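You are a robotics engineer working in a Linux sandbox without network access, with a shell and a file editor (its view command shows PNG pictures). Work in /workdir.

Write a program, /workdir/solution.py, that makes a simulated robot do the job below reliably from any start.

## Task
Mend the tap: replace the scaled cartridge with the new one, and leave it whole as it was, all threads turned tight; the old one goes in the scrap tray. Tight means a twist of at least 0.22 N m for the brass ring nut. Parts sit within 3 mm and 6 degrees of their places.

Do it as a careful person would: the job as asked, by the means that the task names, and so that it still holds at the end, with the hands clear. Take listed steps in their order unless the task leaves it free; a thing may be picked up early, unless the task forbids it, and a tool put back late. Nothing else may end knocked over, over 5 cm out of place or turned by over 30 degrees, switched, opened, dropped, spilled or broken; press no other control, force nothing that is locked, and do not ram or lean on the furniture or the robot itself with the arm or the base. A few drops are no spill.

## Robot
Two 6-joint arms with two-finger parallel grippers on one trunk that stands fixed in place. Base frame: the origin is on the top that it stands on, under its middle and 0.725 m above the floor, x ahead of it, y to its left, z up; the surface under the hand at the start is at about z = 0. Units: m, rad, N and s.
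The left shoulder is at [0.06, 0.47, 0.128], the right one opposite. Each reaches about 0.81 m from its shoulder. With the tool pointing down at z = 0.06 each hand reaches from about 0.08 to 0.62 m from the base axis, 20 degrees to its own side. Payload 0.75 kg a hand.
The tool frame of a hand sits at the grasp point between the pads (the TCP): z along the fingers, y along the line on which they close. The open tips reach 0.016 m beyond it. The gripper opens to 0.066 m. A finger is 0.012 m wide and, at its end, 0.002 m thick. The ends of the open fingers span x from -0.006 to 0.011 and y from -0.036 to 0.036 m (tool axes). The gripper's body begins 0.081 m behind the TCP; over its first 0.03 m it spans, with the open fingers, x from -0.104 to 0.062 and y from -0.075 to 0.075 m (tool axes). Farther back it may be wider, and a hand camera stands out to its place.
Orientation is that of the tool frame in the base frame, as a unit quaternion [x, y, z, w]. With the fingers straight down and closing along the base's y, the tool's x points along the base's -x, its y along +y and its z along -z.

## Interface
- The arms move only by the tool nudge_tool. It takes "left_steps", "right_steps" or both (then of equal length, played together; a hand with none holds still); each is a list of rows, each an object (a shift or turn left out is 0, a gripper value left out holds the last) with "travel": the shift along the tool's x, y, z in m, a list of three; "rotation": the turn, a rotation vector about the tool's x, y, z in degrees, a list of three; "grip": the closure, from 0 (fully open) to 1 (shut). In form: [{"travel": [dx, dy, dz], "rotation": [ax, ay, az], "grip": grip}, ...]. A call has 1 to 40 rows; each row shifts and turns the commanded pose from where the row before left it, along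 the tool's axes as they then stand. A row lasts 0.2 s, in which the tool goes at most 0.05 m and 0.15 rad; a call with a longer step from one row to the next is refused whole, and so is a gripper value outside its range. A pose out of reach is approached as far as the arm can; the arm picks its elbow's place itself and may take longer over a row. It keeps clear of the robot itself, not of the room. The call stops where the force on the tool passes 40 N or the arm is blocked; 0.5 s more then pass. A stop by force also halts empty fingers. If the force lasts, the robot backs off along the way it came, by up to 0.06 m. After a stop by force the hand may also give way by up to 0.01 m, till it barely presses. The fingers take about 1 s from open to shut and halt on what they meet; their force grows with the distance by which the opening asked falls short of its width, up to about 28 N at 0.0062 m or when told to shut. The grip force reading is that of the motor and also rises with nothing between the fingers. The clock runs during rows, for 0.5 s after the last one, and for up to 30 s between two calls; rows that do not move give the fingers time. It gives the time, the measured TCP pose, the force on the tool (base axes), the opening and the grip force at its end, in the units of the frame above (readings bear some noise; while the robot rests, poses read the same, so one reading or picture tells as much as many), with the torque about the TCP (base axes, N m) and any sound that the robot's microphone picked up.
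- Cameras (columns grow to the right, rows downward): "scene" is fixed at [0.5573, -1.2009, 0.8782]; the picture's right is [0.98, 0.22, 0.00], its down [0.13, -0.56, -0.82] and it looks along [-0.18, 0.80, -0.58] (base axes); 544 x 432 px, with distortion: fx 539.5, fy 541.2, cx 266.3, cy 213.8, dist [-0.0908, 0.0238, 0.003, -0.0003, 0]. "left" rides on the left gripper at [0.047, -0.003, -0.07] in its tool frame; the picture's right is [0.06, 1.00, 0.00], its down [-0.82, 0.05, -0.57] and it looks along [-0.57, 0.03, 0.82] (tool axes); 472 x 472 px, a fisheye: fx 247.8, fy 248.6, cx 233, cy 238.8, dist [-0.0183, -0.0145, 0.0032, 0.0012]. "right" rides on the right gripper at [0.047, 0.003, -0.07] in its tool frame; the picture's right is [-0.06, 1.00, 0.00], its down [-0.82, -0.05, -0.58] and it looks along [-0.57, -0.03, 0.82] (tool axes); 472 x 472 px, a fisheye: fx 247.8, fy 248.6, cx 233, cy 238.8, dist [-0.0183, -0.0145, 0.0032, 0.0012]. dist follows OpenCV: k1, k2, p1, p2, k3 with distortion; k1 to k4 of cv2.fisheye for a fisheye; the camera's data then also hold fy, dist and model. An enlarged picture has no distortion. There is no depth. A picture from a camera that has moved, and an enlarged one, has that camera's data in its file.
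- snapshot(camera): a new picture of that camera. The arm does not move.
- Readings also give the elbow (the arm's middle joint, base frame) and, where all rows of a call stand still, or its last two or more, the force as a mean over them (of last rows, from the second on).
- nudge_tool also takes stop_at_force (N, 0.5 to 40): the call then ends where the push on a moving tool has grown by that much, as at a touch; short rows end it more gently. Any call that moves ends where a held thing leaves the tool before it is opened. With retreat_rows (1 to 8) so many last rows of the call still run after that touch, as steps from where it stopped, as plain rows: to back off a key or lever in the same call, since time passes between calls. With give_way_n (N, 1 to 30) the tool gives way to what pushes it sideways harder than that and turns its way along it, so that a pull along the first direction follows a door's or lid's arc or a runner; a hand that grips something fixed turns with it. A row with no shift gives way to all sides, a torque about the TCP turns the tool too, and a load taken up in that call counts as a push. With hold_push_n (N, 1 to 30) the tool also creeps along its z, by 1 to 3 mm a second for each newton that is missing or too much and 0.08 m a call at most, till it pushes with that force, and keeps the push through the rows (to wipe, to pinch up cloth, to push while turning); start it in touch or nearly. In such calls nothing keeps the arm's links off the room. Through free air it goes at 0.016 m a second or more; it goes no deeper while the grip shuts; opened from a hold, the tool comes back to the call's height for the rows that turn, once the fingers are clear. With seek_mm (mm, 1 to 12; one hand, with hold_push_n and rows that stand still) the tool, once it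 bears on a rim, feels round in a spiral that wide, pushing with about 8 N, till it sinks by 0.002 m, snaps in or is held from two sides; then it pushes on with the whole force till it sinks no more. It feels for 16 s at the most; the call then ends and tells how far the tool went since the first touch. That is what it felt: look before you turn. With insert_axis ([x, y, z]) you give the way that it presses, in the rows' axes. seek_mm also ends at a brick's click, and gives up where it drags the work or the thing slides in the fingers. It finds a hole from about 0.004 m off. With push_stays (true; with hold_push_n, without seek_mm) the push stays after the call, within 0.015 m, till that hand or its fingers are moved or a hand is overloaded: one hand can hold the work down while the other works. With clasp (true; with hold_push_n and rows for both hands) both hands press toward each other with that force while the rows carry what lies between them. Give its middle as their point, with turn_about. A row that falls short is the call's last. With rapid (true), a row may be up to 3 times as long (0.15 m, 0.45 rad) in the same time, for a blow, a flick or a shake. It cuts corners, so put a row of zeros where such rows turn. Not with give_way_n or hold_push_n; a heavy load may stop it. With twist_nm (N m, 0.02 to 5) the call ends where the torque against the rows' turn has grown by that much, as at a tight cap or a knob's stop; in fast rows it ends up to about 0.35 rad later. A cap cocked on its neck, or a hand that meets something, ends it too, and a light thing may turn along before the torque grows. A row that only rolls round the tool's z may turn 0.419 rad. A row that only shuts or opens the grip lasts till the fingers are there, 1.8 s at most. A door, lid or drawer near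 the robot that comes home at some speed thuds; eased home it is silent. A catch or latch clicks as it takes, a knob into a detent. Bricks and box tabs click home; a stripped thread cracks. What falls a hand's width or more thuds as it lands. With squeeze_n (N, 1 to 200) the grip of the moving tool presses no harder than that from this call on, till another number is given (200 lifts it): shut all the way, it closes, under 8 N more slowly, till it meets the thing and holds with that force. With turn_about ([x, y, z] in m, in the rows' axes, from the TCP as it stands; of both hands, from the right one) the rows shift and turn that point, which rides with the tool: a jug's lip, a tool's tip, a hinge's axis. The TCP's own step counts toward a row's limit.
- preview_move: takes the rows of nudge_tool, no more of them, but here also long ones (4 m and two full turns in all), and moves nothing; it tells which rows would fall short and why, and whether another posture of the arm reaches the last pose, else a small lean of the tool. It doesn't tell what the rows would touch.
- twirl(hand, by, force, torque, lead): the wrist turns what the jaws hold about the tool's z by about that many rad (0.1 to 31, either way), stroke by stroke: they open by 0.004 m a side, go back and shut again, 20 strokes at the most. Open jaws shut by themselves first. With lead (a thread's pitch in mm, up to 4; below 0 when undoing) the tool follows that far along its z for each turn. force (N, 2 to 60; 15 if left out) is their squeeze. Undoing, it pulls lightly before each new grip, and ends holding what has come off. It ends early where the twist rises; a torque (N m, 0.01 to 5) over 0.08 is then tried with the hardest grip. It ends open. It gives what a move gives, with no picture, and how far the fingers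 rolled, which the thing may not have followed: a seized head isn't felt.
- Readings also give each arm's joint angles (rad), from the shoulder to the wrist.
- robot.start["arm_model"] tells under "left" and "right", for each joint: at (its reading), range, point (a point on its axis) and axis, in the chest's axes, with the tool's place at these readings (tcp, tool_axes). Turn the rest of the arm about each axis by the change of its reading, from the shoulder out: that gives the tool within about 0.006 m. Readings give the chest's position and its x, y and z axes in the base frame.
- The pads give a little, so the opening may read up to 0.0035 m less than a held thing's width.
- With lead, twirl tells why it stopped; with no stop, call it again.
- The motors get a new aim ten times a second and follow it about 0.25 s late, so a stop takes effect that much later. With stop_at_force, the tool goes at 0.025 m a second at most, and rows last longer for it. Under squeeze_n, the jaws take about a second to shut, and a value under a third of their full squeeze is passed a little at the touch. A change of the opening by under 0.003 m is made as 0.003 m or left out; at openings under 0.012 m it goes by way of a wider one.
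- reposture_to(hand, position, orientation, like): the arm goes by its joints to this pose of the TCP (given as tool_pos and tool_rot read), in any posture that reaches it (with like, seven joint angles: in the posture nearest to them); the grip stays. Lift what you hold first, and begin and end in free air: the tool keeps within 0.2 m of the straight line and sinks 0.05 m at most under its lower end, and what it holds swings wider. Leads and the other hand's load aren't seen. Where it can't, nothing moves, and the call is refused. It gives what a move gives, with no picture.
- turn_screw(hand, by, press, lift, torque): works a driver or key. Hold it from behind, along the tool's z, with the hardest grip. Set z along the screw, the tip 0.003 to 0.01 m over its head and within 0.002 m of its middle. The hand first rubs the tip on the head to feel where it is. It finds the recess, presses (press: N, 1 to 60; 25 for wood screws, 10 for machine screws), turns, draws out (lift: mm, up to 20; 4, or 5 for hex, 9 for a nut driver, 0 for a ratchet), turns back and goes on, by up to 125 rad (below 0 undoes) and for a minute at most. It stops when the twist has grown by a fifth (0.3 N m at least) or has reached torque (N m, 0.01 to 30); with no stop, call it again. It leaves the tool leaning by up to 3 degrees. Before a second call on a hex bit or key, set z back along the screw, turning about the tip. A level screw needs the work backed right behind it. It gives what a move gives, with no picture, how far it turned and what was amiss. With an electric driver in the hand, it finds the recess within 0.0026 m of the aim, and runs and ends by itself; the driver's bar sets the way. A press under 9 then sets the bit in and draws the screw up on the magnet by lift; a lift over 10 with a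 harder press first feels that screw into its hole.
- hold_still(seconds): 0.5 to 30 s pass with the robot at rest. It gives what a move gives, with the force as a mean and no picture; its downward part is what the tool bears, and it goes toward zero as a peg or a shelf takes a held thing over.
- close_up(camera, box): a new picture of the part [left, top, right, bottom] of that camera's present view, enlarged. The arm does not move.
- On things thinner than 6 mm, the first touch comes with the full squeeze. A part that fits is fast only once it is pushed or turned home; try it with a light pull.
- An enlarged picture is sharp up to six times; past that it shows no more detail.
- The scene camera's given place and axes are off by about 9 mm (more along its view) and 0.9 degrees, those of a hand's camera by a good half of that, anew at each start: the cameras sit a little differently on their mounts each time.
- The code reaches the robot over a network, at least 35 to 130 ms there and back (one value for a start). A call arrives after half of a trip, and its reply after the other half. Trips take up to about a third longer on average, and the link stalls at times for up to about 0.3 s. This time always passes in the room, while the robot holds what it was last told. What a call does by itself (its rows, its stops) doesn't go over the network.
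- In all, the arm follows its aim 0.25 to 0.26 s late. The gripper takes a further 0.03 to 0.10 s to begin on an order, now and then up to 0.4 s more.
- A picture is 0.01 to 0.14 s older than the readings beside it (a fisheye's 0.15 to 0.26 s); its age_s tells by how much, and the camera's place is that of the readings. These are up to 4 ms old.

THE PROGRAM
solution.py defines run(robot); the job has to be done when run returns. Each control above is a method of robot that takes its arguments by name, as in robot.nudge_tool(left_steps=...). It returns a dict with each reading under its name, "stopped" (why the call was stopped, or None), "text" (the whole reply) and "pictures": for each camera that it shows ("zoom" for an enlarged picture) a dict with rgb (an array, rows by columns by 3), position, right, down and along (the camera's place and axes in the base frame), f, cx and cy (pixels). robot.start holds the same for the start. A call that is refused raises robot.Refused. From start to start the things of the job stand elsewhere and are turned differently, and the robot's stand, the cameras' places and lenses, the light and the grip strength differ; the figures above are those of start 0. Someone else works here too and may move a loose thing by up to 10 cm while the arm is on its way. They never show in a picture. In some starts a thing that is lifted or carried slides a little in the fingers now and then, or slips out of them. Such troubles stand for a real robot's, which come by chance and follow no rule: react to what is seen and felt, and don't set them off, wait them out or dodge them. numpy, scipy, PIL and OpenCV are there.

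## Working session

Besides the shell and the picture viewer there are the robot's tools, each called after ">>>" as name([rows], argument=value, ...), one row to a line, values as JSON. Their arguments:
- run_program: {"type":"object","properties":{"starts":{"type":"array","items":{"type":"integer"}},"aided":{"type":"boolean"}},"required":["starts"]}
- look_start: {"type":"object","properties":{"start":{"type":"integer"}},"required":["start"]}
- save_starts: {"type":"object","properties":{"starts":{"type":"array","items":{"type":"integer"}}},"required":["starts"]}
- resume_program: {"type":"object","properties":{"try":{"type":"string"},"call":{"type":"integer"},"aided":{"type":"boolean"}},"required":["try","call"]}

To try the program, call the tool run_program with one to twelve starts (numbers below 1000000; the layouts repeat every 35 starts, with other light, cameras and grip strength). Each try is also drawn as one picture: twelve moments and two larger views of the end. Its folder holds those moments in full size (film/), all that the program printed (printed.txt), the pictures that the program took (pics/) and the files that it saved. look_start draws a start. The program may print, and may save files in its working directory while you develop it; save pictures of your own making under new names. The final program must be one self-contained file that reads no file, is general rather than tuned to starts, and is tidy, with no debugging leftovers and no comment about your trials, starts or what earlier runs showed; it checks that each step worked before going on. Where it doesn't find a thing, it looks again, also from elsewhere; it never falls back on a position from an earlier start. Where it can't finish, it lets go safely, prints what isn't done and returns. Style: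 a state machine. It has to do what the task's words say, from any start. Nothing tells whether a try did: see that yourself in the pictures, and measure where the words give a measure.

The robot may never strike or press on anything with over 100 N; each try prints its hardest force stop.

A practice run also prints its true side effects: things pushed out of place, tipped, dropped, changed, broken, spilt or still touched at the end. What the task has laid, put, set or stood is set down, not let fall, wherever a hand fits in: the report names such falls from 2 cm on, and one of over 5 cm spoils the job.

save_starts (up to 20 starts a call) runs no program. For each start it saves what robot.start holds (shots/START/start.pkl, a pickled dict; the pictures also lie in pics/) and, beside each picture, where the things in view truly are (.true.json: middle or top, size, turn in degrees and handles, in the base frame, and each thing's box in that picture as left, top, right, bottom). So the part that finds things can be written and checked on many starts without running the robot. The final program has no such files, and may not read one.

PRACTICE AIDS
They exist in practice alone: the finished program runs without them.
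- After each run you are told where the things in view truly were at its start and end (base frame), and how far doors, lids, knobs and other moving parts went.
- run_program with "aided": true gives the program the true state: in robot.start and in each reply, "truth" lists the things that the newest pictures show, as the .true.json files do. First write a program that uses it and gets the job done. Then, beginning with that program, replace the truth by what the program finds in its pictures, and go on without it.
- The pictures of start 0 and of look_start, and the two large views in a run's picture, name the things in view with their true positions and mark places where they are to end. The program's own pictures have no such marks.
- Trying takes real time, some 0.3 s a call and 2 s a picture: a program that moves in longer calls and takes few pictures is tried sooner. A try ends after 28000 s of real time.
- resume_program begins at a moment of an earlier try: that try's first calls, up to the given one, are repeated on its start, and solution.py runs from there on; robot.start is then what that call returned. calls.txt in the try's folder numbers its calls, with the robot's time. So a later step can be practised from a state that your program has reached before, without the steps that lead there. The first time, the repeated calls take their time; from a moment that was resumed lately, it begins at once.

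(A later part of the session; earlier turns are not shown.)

```bash
cd /workdir && cat src/p4_scene.py
```

```text
# ---------------------------------------------------------------- the plate and the lever's dots

def tap_hides(eye, points):
    """Which points (tap frame) the whole tap may hide from the eye."""
    hidden = behind(((0.031, 0.045, 0.12), (0.023, 0.12, 0.146)), eye, points)
    for x in np.arange(-0.035, -0.12, -0.013):
        bars = [(0.013, 0.06, 0.092)] + [(0.013, 0.138, 0.146)] * int(x > -0.08)
        hidden |= behind(bars, eye - [x, 0, 0], points - [x, 0, 0])
    return hidden


def plate_outline(view, tap):
    """The plate's silhouette that the view can show: points, outward and tangent directions, in the tap frame."""
    eye = apply(inv(tap), view.pose[:3, 3])
    points, outward, along = joined(box_outline(eye, PLATE_MIDDLE, PLATE_HALF, 0.003, 0.003))
    shown = view.shows_beyond(apply(tap, points)) & ~tap_hides(eye, points)
    return points[shown], outward[shown], along[shown]


def plate_marks(view, tap, reach):
    """Where the view shows the plate's outline: its points (tap frame), their pixels and normals."""
    points, outward, along = plate_outline(view, tap)
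    pixels, normals = in_picture(view, tap, points, outward, along)
    if not len(points):
        return points, pixels, normals
    offsets, colours = view.profiles(pixels, normals, reach + 3)
    fall = -gaussian_filter1d(blueness(colours), 2.5, axis=1, order=1, mode="nearest")
    pixels += peaks(offsets, fall * (np.abs(offsets) <= reach))[:, None] * normals
    offsets, colours = view.profiles(pixels, normals, 7)
    inner, outer = colours[:, offsets <= -3].mean(1), colours[:, offsets >= 3].mean(1)
    tint = colours[..., 2] * np.exp(-blueness(outer))[:, None] - colours[..., 0]
    fall = -gaussian_filter1d(tint, 2.0, axis=1, order=1, mode="nearest")
    pixels += peaks(offsets, fall * (np.abs(offsets) <= 2.5))[:, None] * normals
    good = (blueness(inner) > np.maximum(blueness(outer) + 0.15, 0.08)) & (outer[:, 1] > 0.3 * inner[:, 1])
    good &= view.inside(pixels, 6)
    return points[good], pixels[good], normals[good]


def on_each_side(points):
    """How many of these points of the plate's outline lie on its sides that face along x, and along y."""
    return (np.abs(points[:, :2]) > PLATE_HALF[:2] - 0.003).sum(0)


def mark_misses(view, tap, marks, camera=None):
    points, pixels, normals = marks
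    return ((view.project(apply(tap, points), camera) - pixels) * normals).sum(1)


def fit_plate(view, tap, reaches, spread):
    """Pull the tap's pose onto the plate in one view. Gives it with the marks that it fits."""
    for reach in reaches:
        marks = plate_marks(view, tap, reach)
        change = solve(lambda x: mark_misses(view, tap @ motion(x), marks), np.zeros(6), max(reach / 3, 0.7), spread)
        tap = tap @ motion(change)
    close = np.abs(mark_misses(view, tap, marks)) < 1
    return tap, [column[close] for column in marks]


def centre_on_plate(view, tap):
    """Shift a rough pose of the tap onto the blue patch nearby."""
    top = Map(view, raised(tap, 0.04), 0.2, 0.002)
    blue = blur(blueness(top.rgb), 1.0)
    patch = np.clip((blue - np.median(blue[top.seen]) - 0.1) / 0.2, 0, 1) * top.seen
    steps = np.abs(np.arange(-45, 46) * top.cell)
    shape = np.where((steps < PLATE_HALF[0]) & (steps[:, None] < PLATE_HALF[1]), 1.0, -2.0)
    cell, = summits(cv2.filter2D(patch, -1, shape, borderType=cv2.BORDER_CONSTANT), 1, 1)
    return pose(tap[:3, :3], top.points[cell] * LEVEL)


def blue_patches(view, place, within):
    """Middles of patches near a place that are of the plate's size and bluer than what lies round them."""
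    top = Map(view, pose(place=[*view.tool[:2, 3], 0.04]), 0.4, 0.005)
    blue = blur(blueness(top.rgb), 1.0)
    raw = np.clip(blue * 100 + 128, 0, 255).astype(np.uint8)
    ground = cv2.morphologyEx(raw, cv2.MORPH_OPEN, cv2.getStructuringElement(cv2.MORPH_ELLIPSE, (13, 13)))
    patch = np.clip((blue - np.percentile(ground[top.seen] / 100 - 1.28, 90) - 0.1) / 0.2, 0, 1) * top.seen
    size = blur(patch * (norm(top.points[..., :2] - place[:2], axis=-1) < within + 0.03), 9)
    return [top.points[cell] for cell in summits(size, 2, 30) if size[cell] > 0.1]


def find_dots(view, place, half):
    """The pose of a lever that stands upright near this place, by its blue and its red dot; or None."""
    top = Map(view, pose(place=place + LEVER.height * UP), half, 0.0007)
    blue, red = ((blur(tint, 2) - blur(tint, 7)) * top.seen for tint in (blueness(top.rgb), redness(top.rgb)))
    pairs = [(min(blue[b], red[r]), top.points[b], top.points[r])
             for b in summits(blue, 8, 8) for r in summits(red, 8, 8)
             if abs(norm(top.points[b] - top.points[r]) - 0.01) < 0.0015]
    strength, blue_dot, red_dot = max(pairs, key=lambda pair: pair[0], default=(0, None, None))
    if strength < 0.15:
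        return None
    rotation = turned(heading(red_dot - blue_dot) - np.pi / 2)
    return pose(rotation, (blue_dot + red_dot) / 2 - rotation @ DOTS.mean(0))


def dot_middles(view, lever):
    """The middles of the blue and the red dot, for a lever whose pose is roughly known."""
    middles = []
    for dot, tint in zip(DOTS, ([-1, 0, 1], [1, -1, 0])):
        top = Map(view, lever @ pose(place=dot), 0.0065, 0.0002)
        strength = top.rgb @ tint
        strength -= np.median(strength)
        weights = np.clip(strength / max(strength.max(), 1), 0.3, 0.7) - 0.3 + 1e-9
        middles.append(np.average(top.points.reshape(-1, 3), 0, weights.ravel()))
    return np.array(middles)


def dot_marks(view, tap):
    """Marks, as plate_marks gives them, for the dots of the lever on the tap."""
    pixels = view.project(dot_middles(view, tap @ pose(place=LEVER.seat * UP)))
    return np.repeat(DOTS + LEVER.seat * UP, 8, 0), np.repeat(pixels, 8, 0), np.tile(np.eye(2), (8, 1))


def along_dots(view, lever):
    """The lever's pose, turned about its axis to agree with its dots."""
    blue, red = apply(inv(lever), dot_middles(view, lever))
    return lever @ pose(turned(heading(red - blue) - np.pi / 2))


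# ---------------------------------------------------------------- the scene

class Scene:
    """What the hand camera has found out about the tap and the things round it."""

    def __init__(self, arm):
        self.arm = arm
        self.lookouts = cycle(LOOKOUTS)
        self.tap = None
        self.tray = None
        self.fitted = {part: part.seat for part in (LEVER, DOME, NUT, OLD)}    # in the tap, at these heights
        self.loose = {}           # the pose of each part that lies about, as last seen
        self.unseen = set()       # the parts that have to be looked for
        self.grey = None          # the board's colour
        self.board = None         # its corners
        self.spots = None         # points of the board, and the free room round each
        self.room = None

    # --- the tap

    def find_tap(self):
        """Look down from one place after another for a blue plate, and from over it for the lever's dots."""
        arm = self.arm
        for bearing, distance in islice(self.lookouts, len(LOOKOUTS)):
            place = arm.shoulder * LEVEL + turned(bearing) @ [distance, 0, 0.32]
            arm.travel(pose(down(bearing, -0.25), place))
            for patch in blue_patches(arm.snapshot(), arm.shoulder, REACH):
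                arm.travel(pose(down(arm.bearing(patch)), [*patch[:2], place[2]]))
                for middle in blue_patches(arm.snapshot(), patch, 0.1):
                    foot = np.r_[middle[:2], LEVER.seat]
                    lever = find_dots(arm.close_up(foot + LEVER.height * UP, [0.06, 0.06, 0]), foot, 0.06)
                    if lever is not None:
                        self.tap = at_height(lever, 0.0)
                        return
        raise Trouble("the tap was not found")

    def over_tap(self, roll, place, lean=(0, 0)):
        """A pose of the tool, given in axes on the tap that point away from the shoulder."""
        axes = pose(turned(self.arm.bearing(self.tap[:, 3])), self.tap[:3, 3])
        return axes @ pose(about([*lean, 0]) @ down(-roll), place)

    def calibrate(self):
        """Fit the tap's pose and the arm's errors to views of the plate and the dots from all sides."""
        arm, free, views, marks = self.arm, [0.01] * 3 + [0.04] * 3, [], []
        for roll, place, lean in CALIBRATION_VIEWS:
            arm.move(arm.within_reach(self.over_tap(roll, place, lean)))
            view = arm.close_up(apply(self.tap, [0, 0, 0.06]), [0.08, 0.08, 0.04])
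            tap, found = fit_plate(view, centre_on_plate(view, self.tap), (25, 15, 8, 4, 3), free)
            if not views and len(found[0]) > 60:
                self.tap = pose(turned(yaw_of(tap)), apply(tap, [0, 0, 0.08]) * LEVEL)
            views.append(view)
            marks.append(found)
        rough, x = self.tap, np.zeros(15)
        spread = [0.02, 0.02, 0.05] + [0.005] + [0.01, 0.01, 0.05, 0.05, 0.03] + [0.005] * 6

        def misses(x):
            self.tap = rough @ pose(turned(x[2]), [x[0], x[1], 0])
            arm.correct(x[3:])
            return np.concatenate([mark_misses(view, self.tap, found, arm.tool(view.q) @ arm.mount)
                                   for view, found in zip(views, marks)])

        for scales in ((50, 15, 5, 2), (2, 1), (2, 1)):
            for scale in scales:
                x = solve(misses, x, scale, spread, 2)
            agreed = np.split(np.abs(misses(x)) < 1.5, np.cumsum([len(found[0]) for found in marks])[:-1])
            for k, view in enumerate(views):
                view.tool = arm.tool(view.q)
                view.pose = view.tool @ arm.mount
                tap, found = fit_plate(view, self.tap, (8, 3), free)
                marks[k] = joined([found, dot_marks(view, tap)])
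        if min(map(np.sum, agreed)) < 45 or (np.abs(x / spread)[3:] > 3.5).any():
            arm.correct(np.zeros(12))
            raise Trouble("the views of the plate do not agree")

    def fit_tap(self, guess, reaches):
        """Take the tap's pose from a close view of its plate. False if the plate is not near the guess."""
        view = self.arm.close_up(apply(guess, PLATE_MIDDLE), [0.085, 0.085, 0.015])
        tap, marks = fit_plate(view, guess, reaches, [0.003, 0.003, 1e-6, 1e-6, 1e-6, 0.03])
        found, shown = on_each_side(marks[0]), on_each_side(plate_outline(view, tap)[0])
        if found.sum() < 25 or (found < 0.4 * shown - 4).any():
            return False
        self.tap = pose(turned(yaw_of(tap)), tap[:3, 3] * LEVEL)
        return True

    def check_tap(self):
        """The tap stands loose: follow its small shifts, from above it."""
        if not self.fit_tap(self.tap, (12, 6, 3)):
            raise Trouble("the tap is not where it was")

    def follow_tap(self):
        """Find the tap again, wherever it has been moved."""
        for view in self.views_from(self.tap[:3, 3], (0.0, 1.2, 2.4, -1.2, -2.4)):
            for turn in (0.0, 0.25, -0.25, 0.5, -0.5):
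                if self.fit_tap(centre_on_plate(view, self.tap @ pose(turned(turn))), (25, 15, 8, 4, 3)):
                    return
        raise Trouble("the tap was not found again")

    # --- the parts

    def tray_red(self, rgb):
        return redness(rgb) - redness(self.grey) > 0.65

    def tinted(self, rgb, tints):
        """Which colours, the tray's apart, have a blueness between the tints."""
        tint = blueness(rgb) - blueness(self.grey)
        return (tints[0] < tint) & (tint < tints[1]) & ~self.tray_red(rgb)

    def looks_like(self, part, view, frame):
        """Whether the colours at this pose are the part's."""
        if part is LEVER and upright(frame):
            blue, red = view.colours(apply(frame, DOTS))
            return blueness(blue) - blueness(self.grey) > 0.2 and redness(red) - redness(self.grey) > 0.2
        stem = view.colours(apply(frame, 0.004 * circle(0.004)[0] + part.hold * UP))
        if (part is OLD or part is NEW and not upright(frame)) and self.tinted(stem, BRASS).mean() < 0.2:
            return False
        radius, _, top = part.solids[0]
        points = apply(frame, 0.85 * radius * circle(radius)[0] + (1.0 if upright(frame) else 0.75) * top * UP)
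        points = points[view.shows(points)]
        return len(points) >= 10 and self.tinted(view.colours(points), part.tints).mean() > 0.4

    def match(self, part, view, guess, reach):
        """The part's pose within this reach of the guess, and the share of its outline that the view confirms."""
        grain = max(reach / 14, 0.001)
        steps = np.arange(-reach, reach + grain / 2, grain)
        frame = likeliest(part, view, [pose(place=[x, y, 0]) @ guess for x in steps for y in steps], grain)
        spread = [0.003, 0.003, *((0.0002, 1e-4, 1e-4) if upright(guess) else (0.001, 0.04, 0.04)), 0.05]
        frame, share = refine(part, view, frame, pose(place=part.middle(frame)), spread)
        return frame, share * (self.looks_like(part, view, frame) and self.vacant(part.middle(frame), part))

    def locate(self, part, guess, reach=0.012, changes=()):
        """The pose of a part that rests within this reach of the guess, as it is or after one of the changes."""
        size = (0.05 if part is LEVER or changes or not upright(guess) else part.radius) + reach
        view = self.arm.close_up(part.middle(guess), [size, size, part.height / 2])
        guesses = [guess @ change for change in changes]
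        if part is not LEVER or not upright(guess):
            guesses.append(guess)
        elif (dots := find_dots(view, guess[:3, 3], reach + 0.02)) is not None:
            guesses, reach = [dots], 0.001
        frame, share = best([(guess, 0.0)] + [self.match(part, view, its, reach) for its in guesses])
        fallen = part in CARTRIDGES and not upright(frame)
        if fallen and share > 0.25:
            tilted = best(self.match(part, view, its, 0.02) for its in propped(part, frame))
            frame, share = tilted if tilted[1] > share + 0.05 else (frame, share)
        if share < (0.35 if fallen else 0.5):
            return None
        return along_dots(view, frame) if part is LEVER and upright(frame) else frame

    def on_tap(self, part, rises=()):
        """The pose of the part if it is seen in its place on the tap, or over it by one of the rises; else None."""
        for roll in (0.0, 1.2, -1.2):
            self.arm.travel(self.over_tap(roll, [0, 0, part.seat + part.height + 0.05]))
            self.check_tap()
            frame = self.locate(part, raised(self.tap, part.seat), 0.003, [pose(place=rise * UP) for rise in rises])
            if frame is not None:
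                return frame
        return None

    def in_hand(self):
        """The pose of the held part in the tool frame, seen anew, or None. It may have slid or swung."""
        part, tool = self.arm.part, self.arm.tool()
        guess, pads = tool @ self.arm.grasp, tool @ pose(place=PAD)
        view = self.arm.close_up(part.middle(guess), [0.04, 0.04, part.height / 2])
        spread = [0.002, 0.0005, 0.001, 0.003, 0.02, 0.03 if part is LEVER else 0.003]
        held, most = refine(part, view, guess, pads, spread)
        for grain in (0.0015, 0.003):
            steps = np.arange(-4, 5) * grain
            frames = [pads @ motion([x, 0, z, 0, swing / 0.03, 0]) @ inv(pads) @ guess
                      for x in steps for z in steps for swing in steps]
            frame, share = refine(part, view, likeliest(part, view, frames, grain), pads, spread)
            if share > most + 0.05:
                held, most = frame, share
        if most < 0.5:
            return None
        return inv(tool) @ (along_dots(view, held) if part is LEVER else held)

    def views_from(self, place, rolls=(-2.4, -1.2, 0.0, 1.2, 2.4)):
        """Wide views to all sides from over a place, one after the other."""
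        for roll in rolls:
            self.arm.travel(pose(down(self.arm.bearing(place) - roll), [*place[:2], 0.25]))
            yield self.arm.snapshot()

    def views_all_over(self, *first):
        """Wide views from the given places, then from over the tap and from either side of it."""
        shoulder, tap = self.arm.shoulder, self.tap[:3, 3]
        for place in (*first, *(shoulder + turned(turn) @ (tap - shoulder) for turn in (0.0, 0.45, -0.45))):
            yield from self.views_from(place, (0.0, 1.2, 2.4, -1.2, -2.4))

    def sightings(self, part, view):
        """Places, on the board or before it, over which the view shows a small thing of about the part's colour."""
        rise, eye = 0.7 * part.solids[0][2], view.pose[:3, 3]
        top = Map(view, raised(self.tap, BOARD + rise), 0.5, 0.003)
        around = cv2.medianBlur(top.rgb.astype(np.uint8), 35).astype(np.float32)
        odd = norm(np.log((top.rgb + 20) / (around + 20)), axis=-1)
        odd = np.clip(odd / 0.3 - 0.5, 0, 1) * self.tinted(top.rgb, part.tints)
        odd *= top.seen & ~tap_hides(apply(inv(self.tap), eye), apply(inv(self.tap), top.points))
        size = blur(odd, 4) - blur(odd, 14)
        for way in (top.points[cell] - eye for cell in summits(size, 4, 12) if size[cell] > 0.2):
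            for level in (PLATE_TOP, BOARD, 0.0):
                place = self.ground(eye + way * (level + rise - eye[2]) / way[2])
                if place[2] >= level:
                    break
            on_far_side = self.off_board(0.97 * place) < self.off_board(place)
            if self.off_board(place) < (0.015 if on_far_side else 0.15):
                yield place

    def vacant(self, place, but):
        """Whether no part but this one is known to be at the place."""
        return all(part is but or norm(place - part.middle(frame)) > 0.03 for part, frame in self.loose.items())

    def spot(self, part, place, changes):
        """Look for a loose part that stands at the place or has fallen over there, and note its pose if it is seen."""
        frame = self.locate(part, pose(place=place), 0.035 if part is LEVER else 0.02, changes)
        if frame is not None:
            self.loose[part] = frame
        return frame is not None

    def spot_part(self, part, view):
        """Look closely at each sighting of the part in the present view. True if one of them is the part."""
        return any(self.spot(part, place, falls(part)) for place in self.sightings(part, view))

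    def confirm(self, part):
        """Go over to a part that was seen from afar, and see how it lies. False if it is not there."""
        arm, middle = self.arm, part.middle(self.loose[part])
        for roll in (0.0, 1.2):
            arm.travel(pose(down(arm.bearing(middle) - roll), [*middle[:2], TRAVEL]) @ pose(place=[0.05, 0, 0]))
            seen = self.spot(part, self.ground(middle), falls(part))
            if seen and norm(part.middle(self.loose[part]) - middle) < 0.025:
                return True
        del self.loose[part]
        return False

    def spot_on_tap(self, part):
        """Whether the part is in its place. A cartridge may also be part way in, or lie in the mouth of the tap."""
        frame = self.on_tap(part, np.arange(0.01, 0.031, 0.005) if part in CARTRIDGES else ())
        if frame is not None:
            self.fitted[part] = frame[2, 3]
            return True
        tilted = [toppled(part, yaw, tilt) for yaw in YAWS for tilt in (0.4, 0.7, 1.0, 1.3, np.pi / 2)]
        return part in CARTRIDGES and self.spot(part, apply(self.tap, (part.rim - 0.005) * UP), tilted)

    def search(self, part):
        """Find a part that is not where it was thought to be: round there first, then all over."""
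        self.unseen.add(part)
        self.fitted.pop(part, None)
        last = [self.loose.pop(part)[:3, 3]] if part in self.loose else []
        near_tap = all(norm(place[:2] - self.tap[:2, 3]) < 0.05 for place in last)
        if not (near_tap and self.spot_on_tap(part)
                or any(self.spot_part(part, view) and self.confirm(part) for view in self.views_all_over(*last))):
            raise Trouble(f"the {part.name} was not found")
        self.unseen.remove(part)

    # --- the tray and the board

    def spot_tray(self, view):
        """Take the tray's pose from the view if that shows enough of it."""
        top = Map(view, raised(self.tap, 0.033), 0.6, 0.004)
        red = self.tray_red(top.rgb) & top.seen
        red = cv2.morphologyEx(red.astype(np.uint8), cv2.MORPH_OPEN, np.ones((3, 3)))
        count, labels = cv2.connectedComponents(cv2.dilate(red, np.ones((9, 9))))
        for label in range(1, count):
            points = top.points[(labels == label) & (red > 0)]
            middle, sides, angle = cv2.minAreaRect(points[:, :2].astype(np.float32))
            if np.abs(np.sort(sides) - 2 * TRAY_HALF).max() < 0.022 and len(points) * top.cell ** 2 > 0.008:
                yaw = np.radians(angle + 90 * (sides[0] > sides[1]))
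                self.tray = pose(turned(yaw), [*middle, TRAY_FLOOR])
                return True
        return False

    def find_tray(self):
        last = [] if self.tray is None else [self.tray[:3, 3]]
        if not any(self.spot_tray(view) for view in self.views_all_over(*last)):
            raise Trouble("the scrap tray was not found")

    def in_tray(self, part):
        """See where the tray is now, and whether the part is in it."""
        self.find_tray()
        return part in self.loose and self.ground(part.middle(self.loose[part]))[2] == TRAY_FLOOR

    def survey(self):
        """Find the tray, the new cartridge and the free parts of the board."""
        view = self.arm.snapshot()
        ring = apply(self.tap, 0.105 * circle(0.105)[0] + BOARD * UP)
        self.grey = np.median(view.colours(ring[view.shows(ring)]), axis=0)
        bare = taken = 0
        for view in self.views_from(self.tap[:3, 3]):
            top = Map(view, raised(self.tap, BOARD), 0.45, 0.004)
            shade = np.log((blur(top.rgb, 0.7) + 8) / (self.grey + 8))
            grey = (np.ptp(shade, axis=-1) < 0.2) & (np.abs(shade[..., 1]) < 0.6)
            bare, taken = bare + (top.seen & grey), taken + (top.seen & ~grey)
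            if self.tray is None:
                self.spot_tray(view)
            if NEW not in self.loose:
                self.spot_part(NEW, view)
        room = cv2.distanceTransform((bare > taken).astype(np.uint8), cv2.DIST_L2, 5) * top.cell
        labels = cv2.connectedComponents((room > 0.01).astype(np.uint8))[1]
        beside_tap = (norm(top.points - self.tap[:3, 3], axis=-1) < 0.13) & (room > 0.02)
        board = np.isin(labels, labels[beside_tap])
        if not board.any():
            raise Trouble("no free place was seen on the board")
        self.spots, self.room = top.points[board], room[board]
        self.board = cv2.boxPoints(cv2.minAreaRect(self.spots[:, :2].astype(np.float32)))

    def off_board(self, place):
        return 0.0 if self.board is None else -cv2.pointPolygonTest(self.board, tuple(place[:2]), True)

    def ground(self, place):
        """The point under this place on the plate, the tray, the board or the table."""
        for frame, half, level in ((self.tap, PLATE_HALF, PLATE_TOP), (self.tray, TRAY_HALF, TRAY_FLOOR)):
            if frame is not None and (np.abs(apply(inv(frame), place))[:2] < half[:2]).all():
                return np.r_[place[:2], level]
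        return np.r_[place[:2], 0.0 if self.off_board(place) > 0.02 else BOARD]

    def obstacles(self, but=None):
        """Points on the tap and on the things that lie about."""
        spout = [[x, y, z] for x in np.arange(-0.125, 0, 0.01) for y in (-0.01, 0.01) for z in (0.065, 0.09)]
        plate = list(product(np.linspace(-0.06, 0.06, 13), np.linspace(-0.07, 0.07, 15), (0.02, 0.03, PLATE_TOP)))
        column = surface(((0.028, 0.06, 0.08), (0.028, 0.1, 0.12), (0.006, 0.13, 0.137)))
        clouds = [apply(self.tap, np.vstack([spout, plate, column]))]
        if self.tray is not None:
            steps = np.linspace(-1, 1, 14)
            rim = [(*(TRAY_HALF * (x, y)), 0.021) for x in steps for y in steps if max(abs(x), abs(y)) == 1]
            clouds.append(apply(self.tray, rim))
        for part, frame in self.loose.items():
            if part is not but:
                clouds.append(apply(frame, bulk(part)))
        return np.vstack(clouds)

    def avoid(self, place):
        self.room[norm(self.spots - place, axis=1) < 0.04] = 0.0

    def free_spot(self):
        """A place to stand a part: well on the board, clear of all else, and with room for a leaning hand."""
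        points, spots, shoulder = self.obstacles(), self.spots[:, :2], self.arm.shoulder[:2]
        clear = cKDTree(points[:, :2]).query(spots)[0]
        backward = unit(shoulder - spots) @ turned(SKEW)[:2, :2].T
        way = cKDTree(points[points[:, 2] > 0.05, :2]).query(spots + 0.11 * backward)[0]
        from_tap, from_shoulder = norm(spots - self.tap[:2, 3], axis=1), norm(spots - shoulder, axis=1)
        lacks = np.maximum([3 * (0.055 - self.room), 2 * (0.08 - clear), 0.11 - way, 0.16 - from_tap,
                            np.abs(from_shoulder - 0.35) - 0.12], 0).sum(0)
        return self.spots[np.argmin(10 * lacks + from_tap + 0.3 * from_shoulder)]

    def swing_spot(self):
        """A place on the board, and a yaw along which the hand has room to swing to both sides of it."""
        points, places = self.obstacles(), self.spots[self.room > 0.035][::23]
        room = np.minimum(self.room, cKDTree(points[:, :2]).query(self.spots[:, :2])[0])
        ways = 0.12 * np.c_[np.cos(YAWS), np.sin(YAWS), 0 * YAWS]
        outside, nearest = cKDTree(self.spots).query([places[:, None] + share * ways for share in (-0.7, 0, 1)])
        lacks = (outside - room[nearest]).max(0).ravel()
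        for index in np.argsort(lacks)[:(lacks < 0.02).sum()]:
            place, yaw = places[index // len(YAWS)], YAWS[index % len(YAWS)]
            tools = (pose(down(yaw, lean), place) @ pose(place=-TIP) for lean in np.linspace(*SWING, 5))
            if all(clearance(tool, OPEN, points) > 0.005 and self.arm.suits(tool) for tool in tools):
                return place, yaw
        raise Trouble("there is no room to turn a part over")
```

```bash
cd /workdir && cat src/p5_job.py
```

```text
# ---------------------------------------------------------------- handling parts

class Hand:
    """Takes, carries and puts parts, and checks that it has them."""

    def __init__(self, arm, scene):
        self.arm, self.scene = arm, scene

    # --- taking

    def approaches(self, part, frame):
        """Orientations of the tool that take a part across its width, each with a cost."""
        if part in CARTRIDGES and not upright(frame):
            return self.approaches_to_stem(frame)
        if on_side(frame):
            yaws = [(heading(frame[:, 2]) + half, 0) for half in (0, np.pi)]
        elif part is LEVER:
            turns = (0, 0.6, -0.6) if upright(frame) else (0,)
            yaws = [(yaw_of(frame) + half + turn, half + abs(turn)) for half in (0, np.pi) for turn in turns]
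        else:
            yaws = [(self.arm.bearing(frame[:, 3]) + turn, abs(turn)) for turn in np.arange(-2.4, 2.5, 0.3)]
        return [(down(yaw, lean), 0.1 * cost + lean) for yaw, cost in yaws for lean in LEANS]

    def approaches_to_stem(self, frame):
        """The same for a cartridge on its side. Best are those along its stem, for they can stand it up."""
        for turn, lean, sign in product(np.linspace(-1.5, 1.5, 13) * SKEW, LEANS, (1, -1)):
            fingers = down(self.arm.bearing(frame[:, 3]) + turn, lean)[:, 2]
            across = sign * unit(np.cross(fingers, frame[:3, 2]))
            rotation = np.c_[np.cross(across, fingers), across, fingers]
            if abs(across[2]) < 0.35 and lean_of(rotation) > -0.35:
                slant = abs(lean_of(frame[:3, :3].T @ rotation))
                yield rotation, abs(across[2]) + 0.1 * abs(turn) + (slant if slant < 0.85 else 1.5 + lean)

    def grasps(self, part, frame):
        """Poses of the tool, within the arm's reach, that take the part where it is, each with a cost."""
        arm = self.arm
        for rotation, cost in self.approaches(part, frame):
            goal = pose(rotation, part.pads(frame)) @ pose(place=-PAD)
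            at_tap = raised(self.scene.tap, part.seat) @ inv(frame) @ goal
            if arm.suits(goal) and (part is not LEVER or not upright(frame) or abs(arm.roll(at_tap)) < ROLL - 0.2):
                yield goal, cost

    def best_grasp(self, part, frame):
        """The tool's pose and the fingers' opening that keep clearest of all else."""
        points = self.scene.obstacles(part)
        rated = [(cost - 10 * opening + 200 * max(0.012 - clearance(goal, opening, points), 0), goal, opening)
                 for goal, cost in self.grasps(part, frame)
                 for opening in np.minimum(part.width + np.array([0.012, 0.03]), OPEN)]
        if not rated:
            raise Trouble(f"the {part.name} is out of reach")
        return min(rated, key=lambda rating: rating[0])[1:]

    def close_on(self, part, frame, goal):
        """From right above the goal, come down to it and shut the fingers on the part."""
        arm = self.arm
        arm.descend(raised(goal, part.height - part.hold + 0.011), fine=0.004)
        arm.trim(goal, within=0.0015)
        arm.descend(raised(goal, 0.0005), fine=0.0015)
        if arm.height() > goal[2, 3] + (0.003 if upright(frame) else 0.007):
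            raise Trouble(f"the fingers met something over the {part.name}")
        arm.open_to(0.0)
        if abs(arm.gap - part.width) > 0.0025:
            raise Trouble(f"the fingers did not get the {part.name}")
        arm.part, arm.grasp = part, inv(arm.tool()) @ frame
        arm.grasp[1, 3] = 0.0

    def take_on_tap(self, part, foot, yaw, lean=0.0, pad=PAD):
        """Shut the fingers on a part of the tap whose foot is at this height."""
        arm, scene = self.arm, self.scene

        def goal():
            return pose(down(yaw, lean), apply(scene.tap, (foot + part.hold) * UP)) @ pose(place=-pad)

        arm.open_to(OPEN)
        arm.travel(raised(goal(), 0.055))
        scene.check_tap()
        self.close_on(part, raised(scene.tap, foot), goal())

    def draw_off(self, limit):
        """Pull the gripped part off the tap. False if it stays there."""
        arm, part = self.arm, self.arm.part
        if not arm.pull(part.rim - part.seat + 0.006, limit):
            self.check()
            arm.ease()
            return False
        del self.scene.fitted[part]
        self.scene.unseen.discard(part)
        arm.move(arm.within_reach(at_height(arm.tool(), TRAVEL)), 0.008)
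        self.check()
        return True

    def pull_off(self, part, yaw, lean=0.0):
        self.scene.unseen.add(part)       # unless it comes off in the fingers
        self.take_on_tap(part, self.scene.fitted[part], yaw, lean)
        if not self.draw_off(35):
            raise Trouble(f"the {part.name} did not come off")

    def take_up(self, part):
        """Take up a loose part as it rests."""
        arm, scene = self.arm, self.scene
        guess = scene.loose[part]
        goal, opening = self.best_grasp(part, guess)
        arm.open_to(OPEN)
        arm.travel(raised(goal, 0.055))
        frame = scene.locate(part, guess)
        if frame is None:
            scene.search(part)
            frame = scene.loose.get(part)
            if frame is None or norm(part.pads(frame) - part.pads(guess)) > 0.008:
                raise Trouble(f"the {part.name} was not where it had been")
            arm.travel(raised(goal, 0.055))
        scene.loose[part] = frame
        change = norm(frame - guess, axis=0)
        if change[2] > 0.4 or part is LEVER and change[0] > 0.15:
            raise Trouble(f"the {part.name} has been turned")
        arm.open_to(opening)
        self.close_on(part, frame, pose(place=part.pads(frame) - part.pads(guess)) @ goal)
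        del scene.loose[part]
        arm.move(raised(arm.tool(), 0.04), 0.008)
        self.check()

    def pick_up(self, part):
        """Get a loose part into the fingers from above. One that has fallen over is stood up first."""
        for _ in range(4):
            if self.arm.part is None:
                self.take_up(part)
            if self.holds_from_above():
                return
            self.park()
        raise Trouble(f"the {part.name} could not be stood up")

    # --- holding

    def holds(self):
        return self.arm.part is not None and self.arm.gap > 0.45 * self.arm.part.width

    def check(self):
        """Make sure that the part is still held, and see how it lies. True if the fingers have it squarely."""
        arm, part = self.arm, self.arm.part
        if not self.holds():
            raise Trouble(f"the {part.name} has left the fingers")
        seen = self.scene.in_hand() if self.holds_from_above() else None
        if seen is None:
            return False
        arm.grasp, pads = seen, apply(inv(seen), PAD)
        return abs(arm.gap - part.width) < 0.002 and norm(pads[:2]) < 0.005 and pads[2] < part.height + 0.004

    def foot(self):
        return (self.arm.tool() @ self.arm.grasp)[:3, 3]

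    def slant(self):
        """The lean that the tool has when the held part is upright."""
        return lean_of(inv(self.arm.grasp))

    def holds_from_above(self):
        return -0.4 < self.slant() < 1.1

    def resting(self, place):
        """The held part's pose on the place, turned to suit the arm: upright, unless it is held too far aslant."""
        arm, slant = self.arm, self.slant()
        yaw = arm.bearing(place) + (0.0 if self.holds_from_above() else SKEW)
        fingers_along_x = pose(turned((np.pi if slant < -0.4 else 0.0) - yaw_of(inv(arm.grasp))))
        rest = pose(turned(yaw)) if -0.9 < slant < 1.1 else toppled(arm.part, yaw)
        return pose(place=place) @ rest @ fingers_along_x

    # --- putting

    def let_go(self):
        """Open the fingers and draw them up clear."""
        arm = self.arm
        arm.ease()
        arm.open_to(min(arm.gap + 0.03, OPEN))
        arm.part = None
        arm.move(arm.within_reach(at_height(arm.tool(), min(arm.height() + 0.06, 0.3))), 0.012)
        arm.open_to(OPEN)

    def lower(self, rest, slack=0.012):
        """From high over it, lower the held part to about this pose, until it rests. Gives its pose then."""
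        arm, place = self.arm, rest[:3, 3]
        goal = rest @ inv(arm.grasp)
        for _ in range(8):
            if not arm.reaches(raised(goal, 0.04)):
                goal = pose(about(-0.06 * goal[:3, 1]), place) @ pose(place=-place) @ goal
        arm.move(arm.within_reach(raised(goal, 0.07)))
        arm.descend(raised(goal, -0.02), arm.grasp[:3, 3], coarse=0.005)
        foot = self.foot()
        if foot[2] > place[2] + slack or not self.holds():
            self.scene.avoid(place)
            raise Trouble(f"the {arm.part.name} could not be set down")
        return pose(rest[:3, :3], [*foot[:2], place[2]])

    def set_down(self, place):
        """Lower the held part until it rests on the place, let go, and see that it is there."""
        arm, scene, part = self.arm, self.scene, self.arm.part
        arm.travel(raised(self.resting(place) @ inv(arm.grasp), 0.075))
        self.check()
        scene.loose[part] = self.lower(self.resting(place))
        self.let_go()
        frame = scene.locate(part, scene.loose[part])
        if frame is None:
            scene.search(part)
        else:
            scene.loose[part] = frame

    def lower_leaning(self, place, yaw, lean):
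        """Rest the held part on the place, whichever way up it is with the fingers at this yaw and lean."""
        arm = self.arm
        frame = pose(down(yaw, lean), place) @ pose(place=-PAD) @ arm.grasp
        rest = raised(frame, place[2] - lowest(arm.part, frame))
        arm.travel(raised(rest @ inv(arm.grasp), 0.075))
        return self.lower(rest, slack=0.03)

    def turn_over(self):
        """Right the held nut, dome or lever by quarter turns, and leave it on the board.

        For each one it is pressed on the board while the fingers swing round it, then lifted and swung back.
        The lever's handle goes over the top."""
        arm, scene, part = self.arm, self.scene, self.arm.part
        frame, (place, yaw) = arm.tool() @ arm.grasp, scene.swing_spot()
        rising = -frame[:2, 0] if part is LEVER else frame[:2, 2]
        first, last = SWING if rising @ arm.tool()[:2, 0] > 0 else SWING[::-1]
        rest = self.lower_leaning(place, yaw, lean_of(arm.tool()))
        for _ in range(1 - round(frame[2, 2])):
            arm.swing(first)
            rest = self.lower_leaning(place, yaw, last)
        scene.loose[part] = rest
        self.let_go()
        scene.search(part)

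    def park(self):
        """Put the held part, if any, on a free place of the board."""
        if self.arm.part is None:
            return
        if self.arm.part in CARTRIDGES or self.holds_from_above():
            self.set_down(self.scene.free_spot())
        else:
            self.turn_over()

    def lay_down(self):
        """Leave the held part, if any, on the board as it lies in the fingers."""
        if self.holds():
            place = self.scene.free_spot()
            self.lower_leaning(place, self.arm.bearing(place), 0.0)
            self.let_go()

    def put_on_tap(self):
        """Lower the held part into its place in the tap and let go."""
        arm, scene, part = self.arm, self.scene, self.arm.part

        def seated():
            seat = raised(scene.tap, part.seat)
            return (seat if part is LEVER else self.resting(seat[:3, 3])) @ inv(arm.grasp)

        clear = (part.rim if part is NEW else LEVER.rim) + 0.025 - part.seat
        arm.travel(raised(seated(), clear))
        if not self.check():
            self.park()
            raise Trouble(f"the {part.name} lay badly in the fingers")
        scene.check_tap()
        goal, tip, arm.snapped = seated(), arm.grasp[:3, 3], False
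        arm.move(raised(goal, clear - 0.005), 0.005)
        poised = raised(goal, part.rim - part.seat + 0.003)
        if arm.descend(poised, tip, fine=0.0015):
            arm.trim(poised, tip, 0.0005)
            arm.descend(raised(poised, -0.009), tip, fine=0.0015, coarse=0.0015)
        if self.holds() and self.foot()[2] > max(part.rim - 0.004, part.seat + 0.002):
            arm.ease()
            arm.seek()
        borne = not arm.descend(raised(goal, -0.01), tip, part.push, 0.003, 0.003, gain=0.2)
        if part is not NEW:       # the tap now hides most of a cartridge
            self.check()
        if not (borne and self.holds()) or self.foot()[2] > part.seat + 0.006:
            raise Trouble(f"the {part.name} did not go in")
        scene.fitted[part] = part.seat
        if part is LEVER:
            self.align_lever()
        self.let_go()

    def align_lever(self):
        """Turn the held lever on its stem until it is in line with the spout."""
        arm = self.arm
        arm.ease()
        for _ in range(3):
            askew = wrap(yaw_of(arm.tool() @ arm.grasp) - yaw_of(self.scene.tap))
            if abs(askew) > 0.025:
                arm.spin(askew, 0.03)
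                self.check()

    def press_home(self, part, gap):
        """Press on the part's top with the fingertips, until it snaps in or bears a firm push."""
        arm, top = self.arm, apply(self.scene.tap, (part.seat + part.height) * UP)
        goal = pose(down(arm.bearing(top)), top) @ pose(place=-TIP)
        arm.travel(raised(goal, 0.03))
        arm.open_to(gap)
        arm.descend(raised(goal, 0.005), TIP)
        arm.trim(goal, TIP)
        arm.descend(raised(goal, -0.004), TIP)
        push = 0.0
        while not (arm.snapped or arm.stopped) and arm.borne < 34 and push < 45:
            if abs(arm.height() - goal[2, 3]) > 0.004:
                break
            arm.push_more(3.0)
            push += 3.0
        if not arm.stopped:
            arm.push_more(-push)
        arm.move(raised(arm.tool(), 0.04), 0.008)
        arm.open_to(OPEN)


class Wrench:
    """Turns the ring nut with the fingers, stroke by stroke."""

    def __init__(self, hand):
        self.hand, self.arm, self.scene = hand, hand.arm, hand.scene
        self.foot = NUT_HOME      # the nut's height, reckoned from its turns
        self.idle = 0.0           # the twist that the wrist's own friction takes

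    def grip(self, roll):
        """Take the nut afresh with the wrist at this roll."""
        arm, tap = self.arm, self.scene.tap
        yaw = arm.bearing(tap[:, 3]) - roll
        if arm.part is None:
            return self.hand.take_on_tap(NUT, self.foot, yaw, pad=PAD * UP)
        arm.open_to(OPEN)
        arm.part = None
        goal = pose(down(yaw), apply(tap, (self.foot + NUT.hold + PAD[2]) * UP))
        arm.move(raised(arm.tool(), 0.03), 0.012)
        arm.spin(arm.joints(goal)[5] - arm.q[5], 0.35)
        self.idle = abs(arm.mean_twist())
        self.hand.close_on(NUT, raised(tap, self.foot), goal)

    def turn(self, angle, step, **options):
        """Turn the gripped nut, clockwise if the angle is above zero."""
        arm, before = self.arm, self.arm.q[5]
        arm.spin(angle, step, PITCH, **options)
        self.foot = np.clip(self.foot - PITCH * (arm.q[5] - before) / (2 * np.pi), NUT_HOME, NUT.seat)
        if not self.hand.holds() or norm(arm.miss(self.scene.tap, ORIGIN)) > 0.008:
            raise Trouble("the fingers slid off the nut")

    def undo(self):
        """Unscrew the nut and lift it off."""
        self.grip(STROKE / 2)
        for _ in range(8):
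            if self.foot >= NUT.seat and self.hand.draw_off(13):
                return
            if self.arm.q[5] < 0:
                self.grip(STROKE / 2)
            self.turn(-STROKE, 0.15)
        raise Trouble("the nut did not come off")

    def run_down(self):
        """Screw the nut on until it is tight. False if it does not get so."""
        for _ in range(8):
            self.grip(-STROKE / 2)
            self.turn(STROKE, 0.06, twist_nm=0.18)
            if self.arm.stopped and self.pull_tight():
                return self.foot < NUT_HOME + PITCH
        return False

    def pull_tight(self):
        """With a fresh grip, turn on in small steps until the twist is well over tight."""
        arm, most = self.arm, 0.0
        self.grip(arm.roll(arm.tool()) % (np.pi / 6) - np.pi / 3 * np.sign(arm.q[5]))
        for _ in range(12):
            self.turn(0.03, 0.04)
            most = max(most, arm.mean_twist() - max(self.idle, 0.1))
            if most > 1.55 * TIGHT:
                break
        arm.spin(-most / STIFFNESS[5], 0.1)
        return most > 1.25 * TIGHT


# ---------------------------------------------------------------- the job

class Job:
    """The state machine. Each state is a method that checks its own work and names the next state.

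    A state that fails is tried again after recover(), which brings up to date where the tap and the parts are."""

    def __init__(self, robot):
        self.robot = robot
        self.arm = Arm(robot, "right")
        self.scene = Scene(self.arm)
        self.hand = Hand(self.arm, self.scene)
        self.wrench = Wrench(self.hand)

    def run(self):
        state, failures, troubled = self.make_room, Counter(), False
        while state is not None:
            try:
                if troubled:
                    self.recover()
                state, troubled = state(), False
            except (Trouble, self.robot.Refused) as trouble:
                failures[state], troubled = failures[state] + 1, True
                if failures[state] == ATTEMPTS:
                    return self.give_up(state, trouble)
        print("The tap is mended, and the scaled cartridge is in the scrap tray.")

    def back_off(self):
        """Get the hand up clear: with a free part that it holds, without one that sits in the tap."""
        arm, scene, part = self.arm, self.scene, self.arm.part
        if self.hand.holds() and part not in scene.fitted:
            if arm.pull(np.clip(TRAVEL - arm.height(), 0.0, 0.04), 25):
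                return
        if part is not None and not (self.hand.holds() and part in scene.fitted):
            scene.loose[part] = pose(place=[*arm.tool()[:2, 3], BOARD])
            scene.unseen.add(part)
        self.hand.let_go()

    def recover(self):
        self.back_off()
        if self.scene.grey is not None:
            self.scene.follow_tap()
            for part in list(self.scene.unseen):
                self.scene.search(part)

    def give_up(self, state, trouble):
        for step in (self.back_off, self.hand.park, self.hand.lay_down, self.back_off):
            with suppress(Trouble, self.robot.Refused):
                step()
        print(f"Not done: the step '{state.__name__.replace('_', ' ')}' and all after it, because {trouble}.")

    # --- finding things

    def make_room(self):
        other = Arm(self.robot, "left")
        rest = pose(down(0.0), other.shoulder + [0.22, -0.02, 0.17])
        if other.tool()[1, 3] < rest[1, 3] - 0.1:
            other.move(rest)
        return self.find_the_tap

    def find_the_tap(self):
        self.scene.find_tap()
        self.scene.calibrate()
        return self.look_round

    def look_round(self):
        self.scene.survey()
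        if self.scene.tray is None:
            self.scene.find_tray()
        if NEW not in self.scene.loose:
            self.scene.search(NEW)
        return self.take_lever_off

    # --- taking the tap apart

    def bearing(self):
        return self.arm.bearing(self.scene.tap[:, 3])

    def take_lever_off(self):
        if LEVER in self.scene.fitted:
            self.hand.pull_off(LEVER, yaw_of(self.scene.tap))
        self.hand.park()
        return self.take_dome_off

    def take_dome_off(self):
        if DOME in self.scene.fitted:
            self.hand.pull_off(DOME, self.bearing())
        self.hand.park()
        return self.take_nut_off

    def take_nut_off(self):
        if NUT in self.scene.fitted:
            self.wrench.undo()
        self.hand.park()
        return self.scrap_old_cartridge

    def scrap_old_cartridge(self):
        hand, scene = self.hand, self.scene
        scene.find_tray()
        if OLD in scene.fitted:
            hand.pull_off(OLD, self.bearing(), abs(lean_of(hand.best_grasp(OLD, scene.tray)[0])))
        hand.pick_up(OLD)
        hand.set_down(scene.tray[:3, 3])
        if not scene.in_tray(OLD):
            raise Trouble("the scaled cartridge is not in the tray")
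        return self.put_new_cartridge_in

    # --- putting it together

    def fit(self, part):
        """Put the part in its place unless it is there, and see it there."""
        scene = self.scene
        if part not in scene.fitted:
            self.hand.pick_up(part)
            self.hand.put_on_tap()
        frame = scene.on_tap(part)
        if frame is None:
            scene.unseen.add(part)
            raise Trouble(f"the {part.name} is not seen in its place")
        return frame

    def snap_on(self, part, gap):
        self.hand.press_home(part, gap)
        if not self.arm.snapped:
            self.hand.pull_off(part, yaw_of(self.scene.tap))
            raise Trouble(f"the {part.name} did not snap in")

    def put_new_cartridge_in(self):
        self.fit(NEW)
        return self.screw_nut_on

    def screw_nut_on(self):
        self.fit(NUT)
        if not self.wrench.run_down():
            self.wrench.undo()
            raise Trouble("the nut did not come tight at the end of its thread")
        self.hand.let_go()
        self.scene.check_tap()
        return self.put_dome_on

    def put_dome_on(self):
        self.fit(DOME)
        self.snap_on(DOME, 0.03)
        self.fit(DOME)
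        return self.put_lever_on

    def put_lever_on(self):
        self.align_lever(np.radians(3))
        self.snap_on(LEVER, 0.0)
        self.align_lever(np.radians(4.5))
        return self.draw_back

    def align_lever(self, within):
        yaw = yaw_of(self.fit(LEVER))
        if abs(wrap(yaw - yaw_of(self.scene.tap))) > within:
            self.hand.pull_off(LEVER, yaw)
            raise Trouble("the lever was not in line with the spout")

    def draw_back(self):
        self.arm.travel(self.scene.over_tap(0.0, [-0.05, 0.0, 0.28]))


def run(robot):
    Job(robot).run()
```

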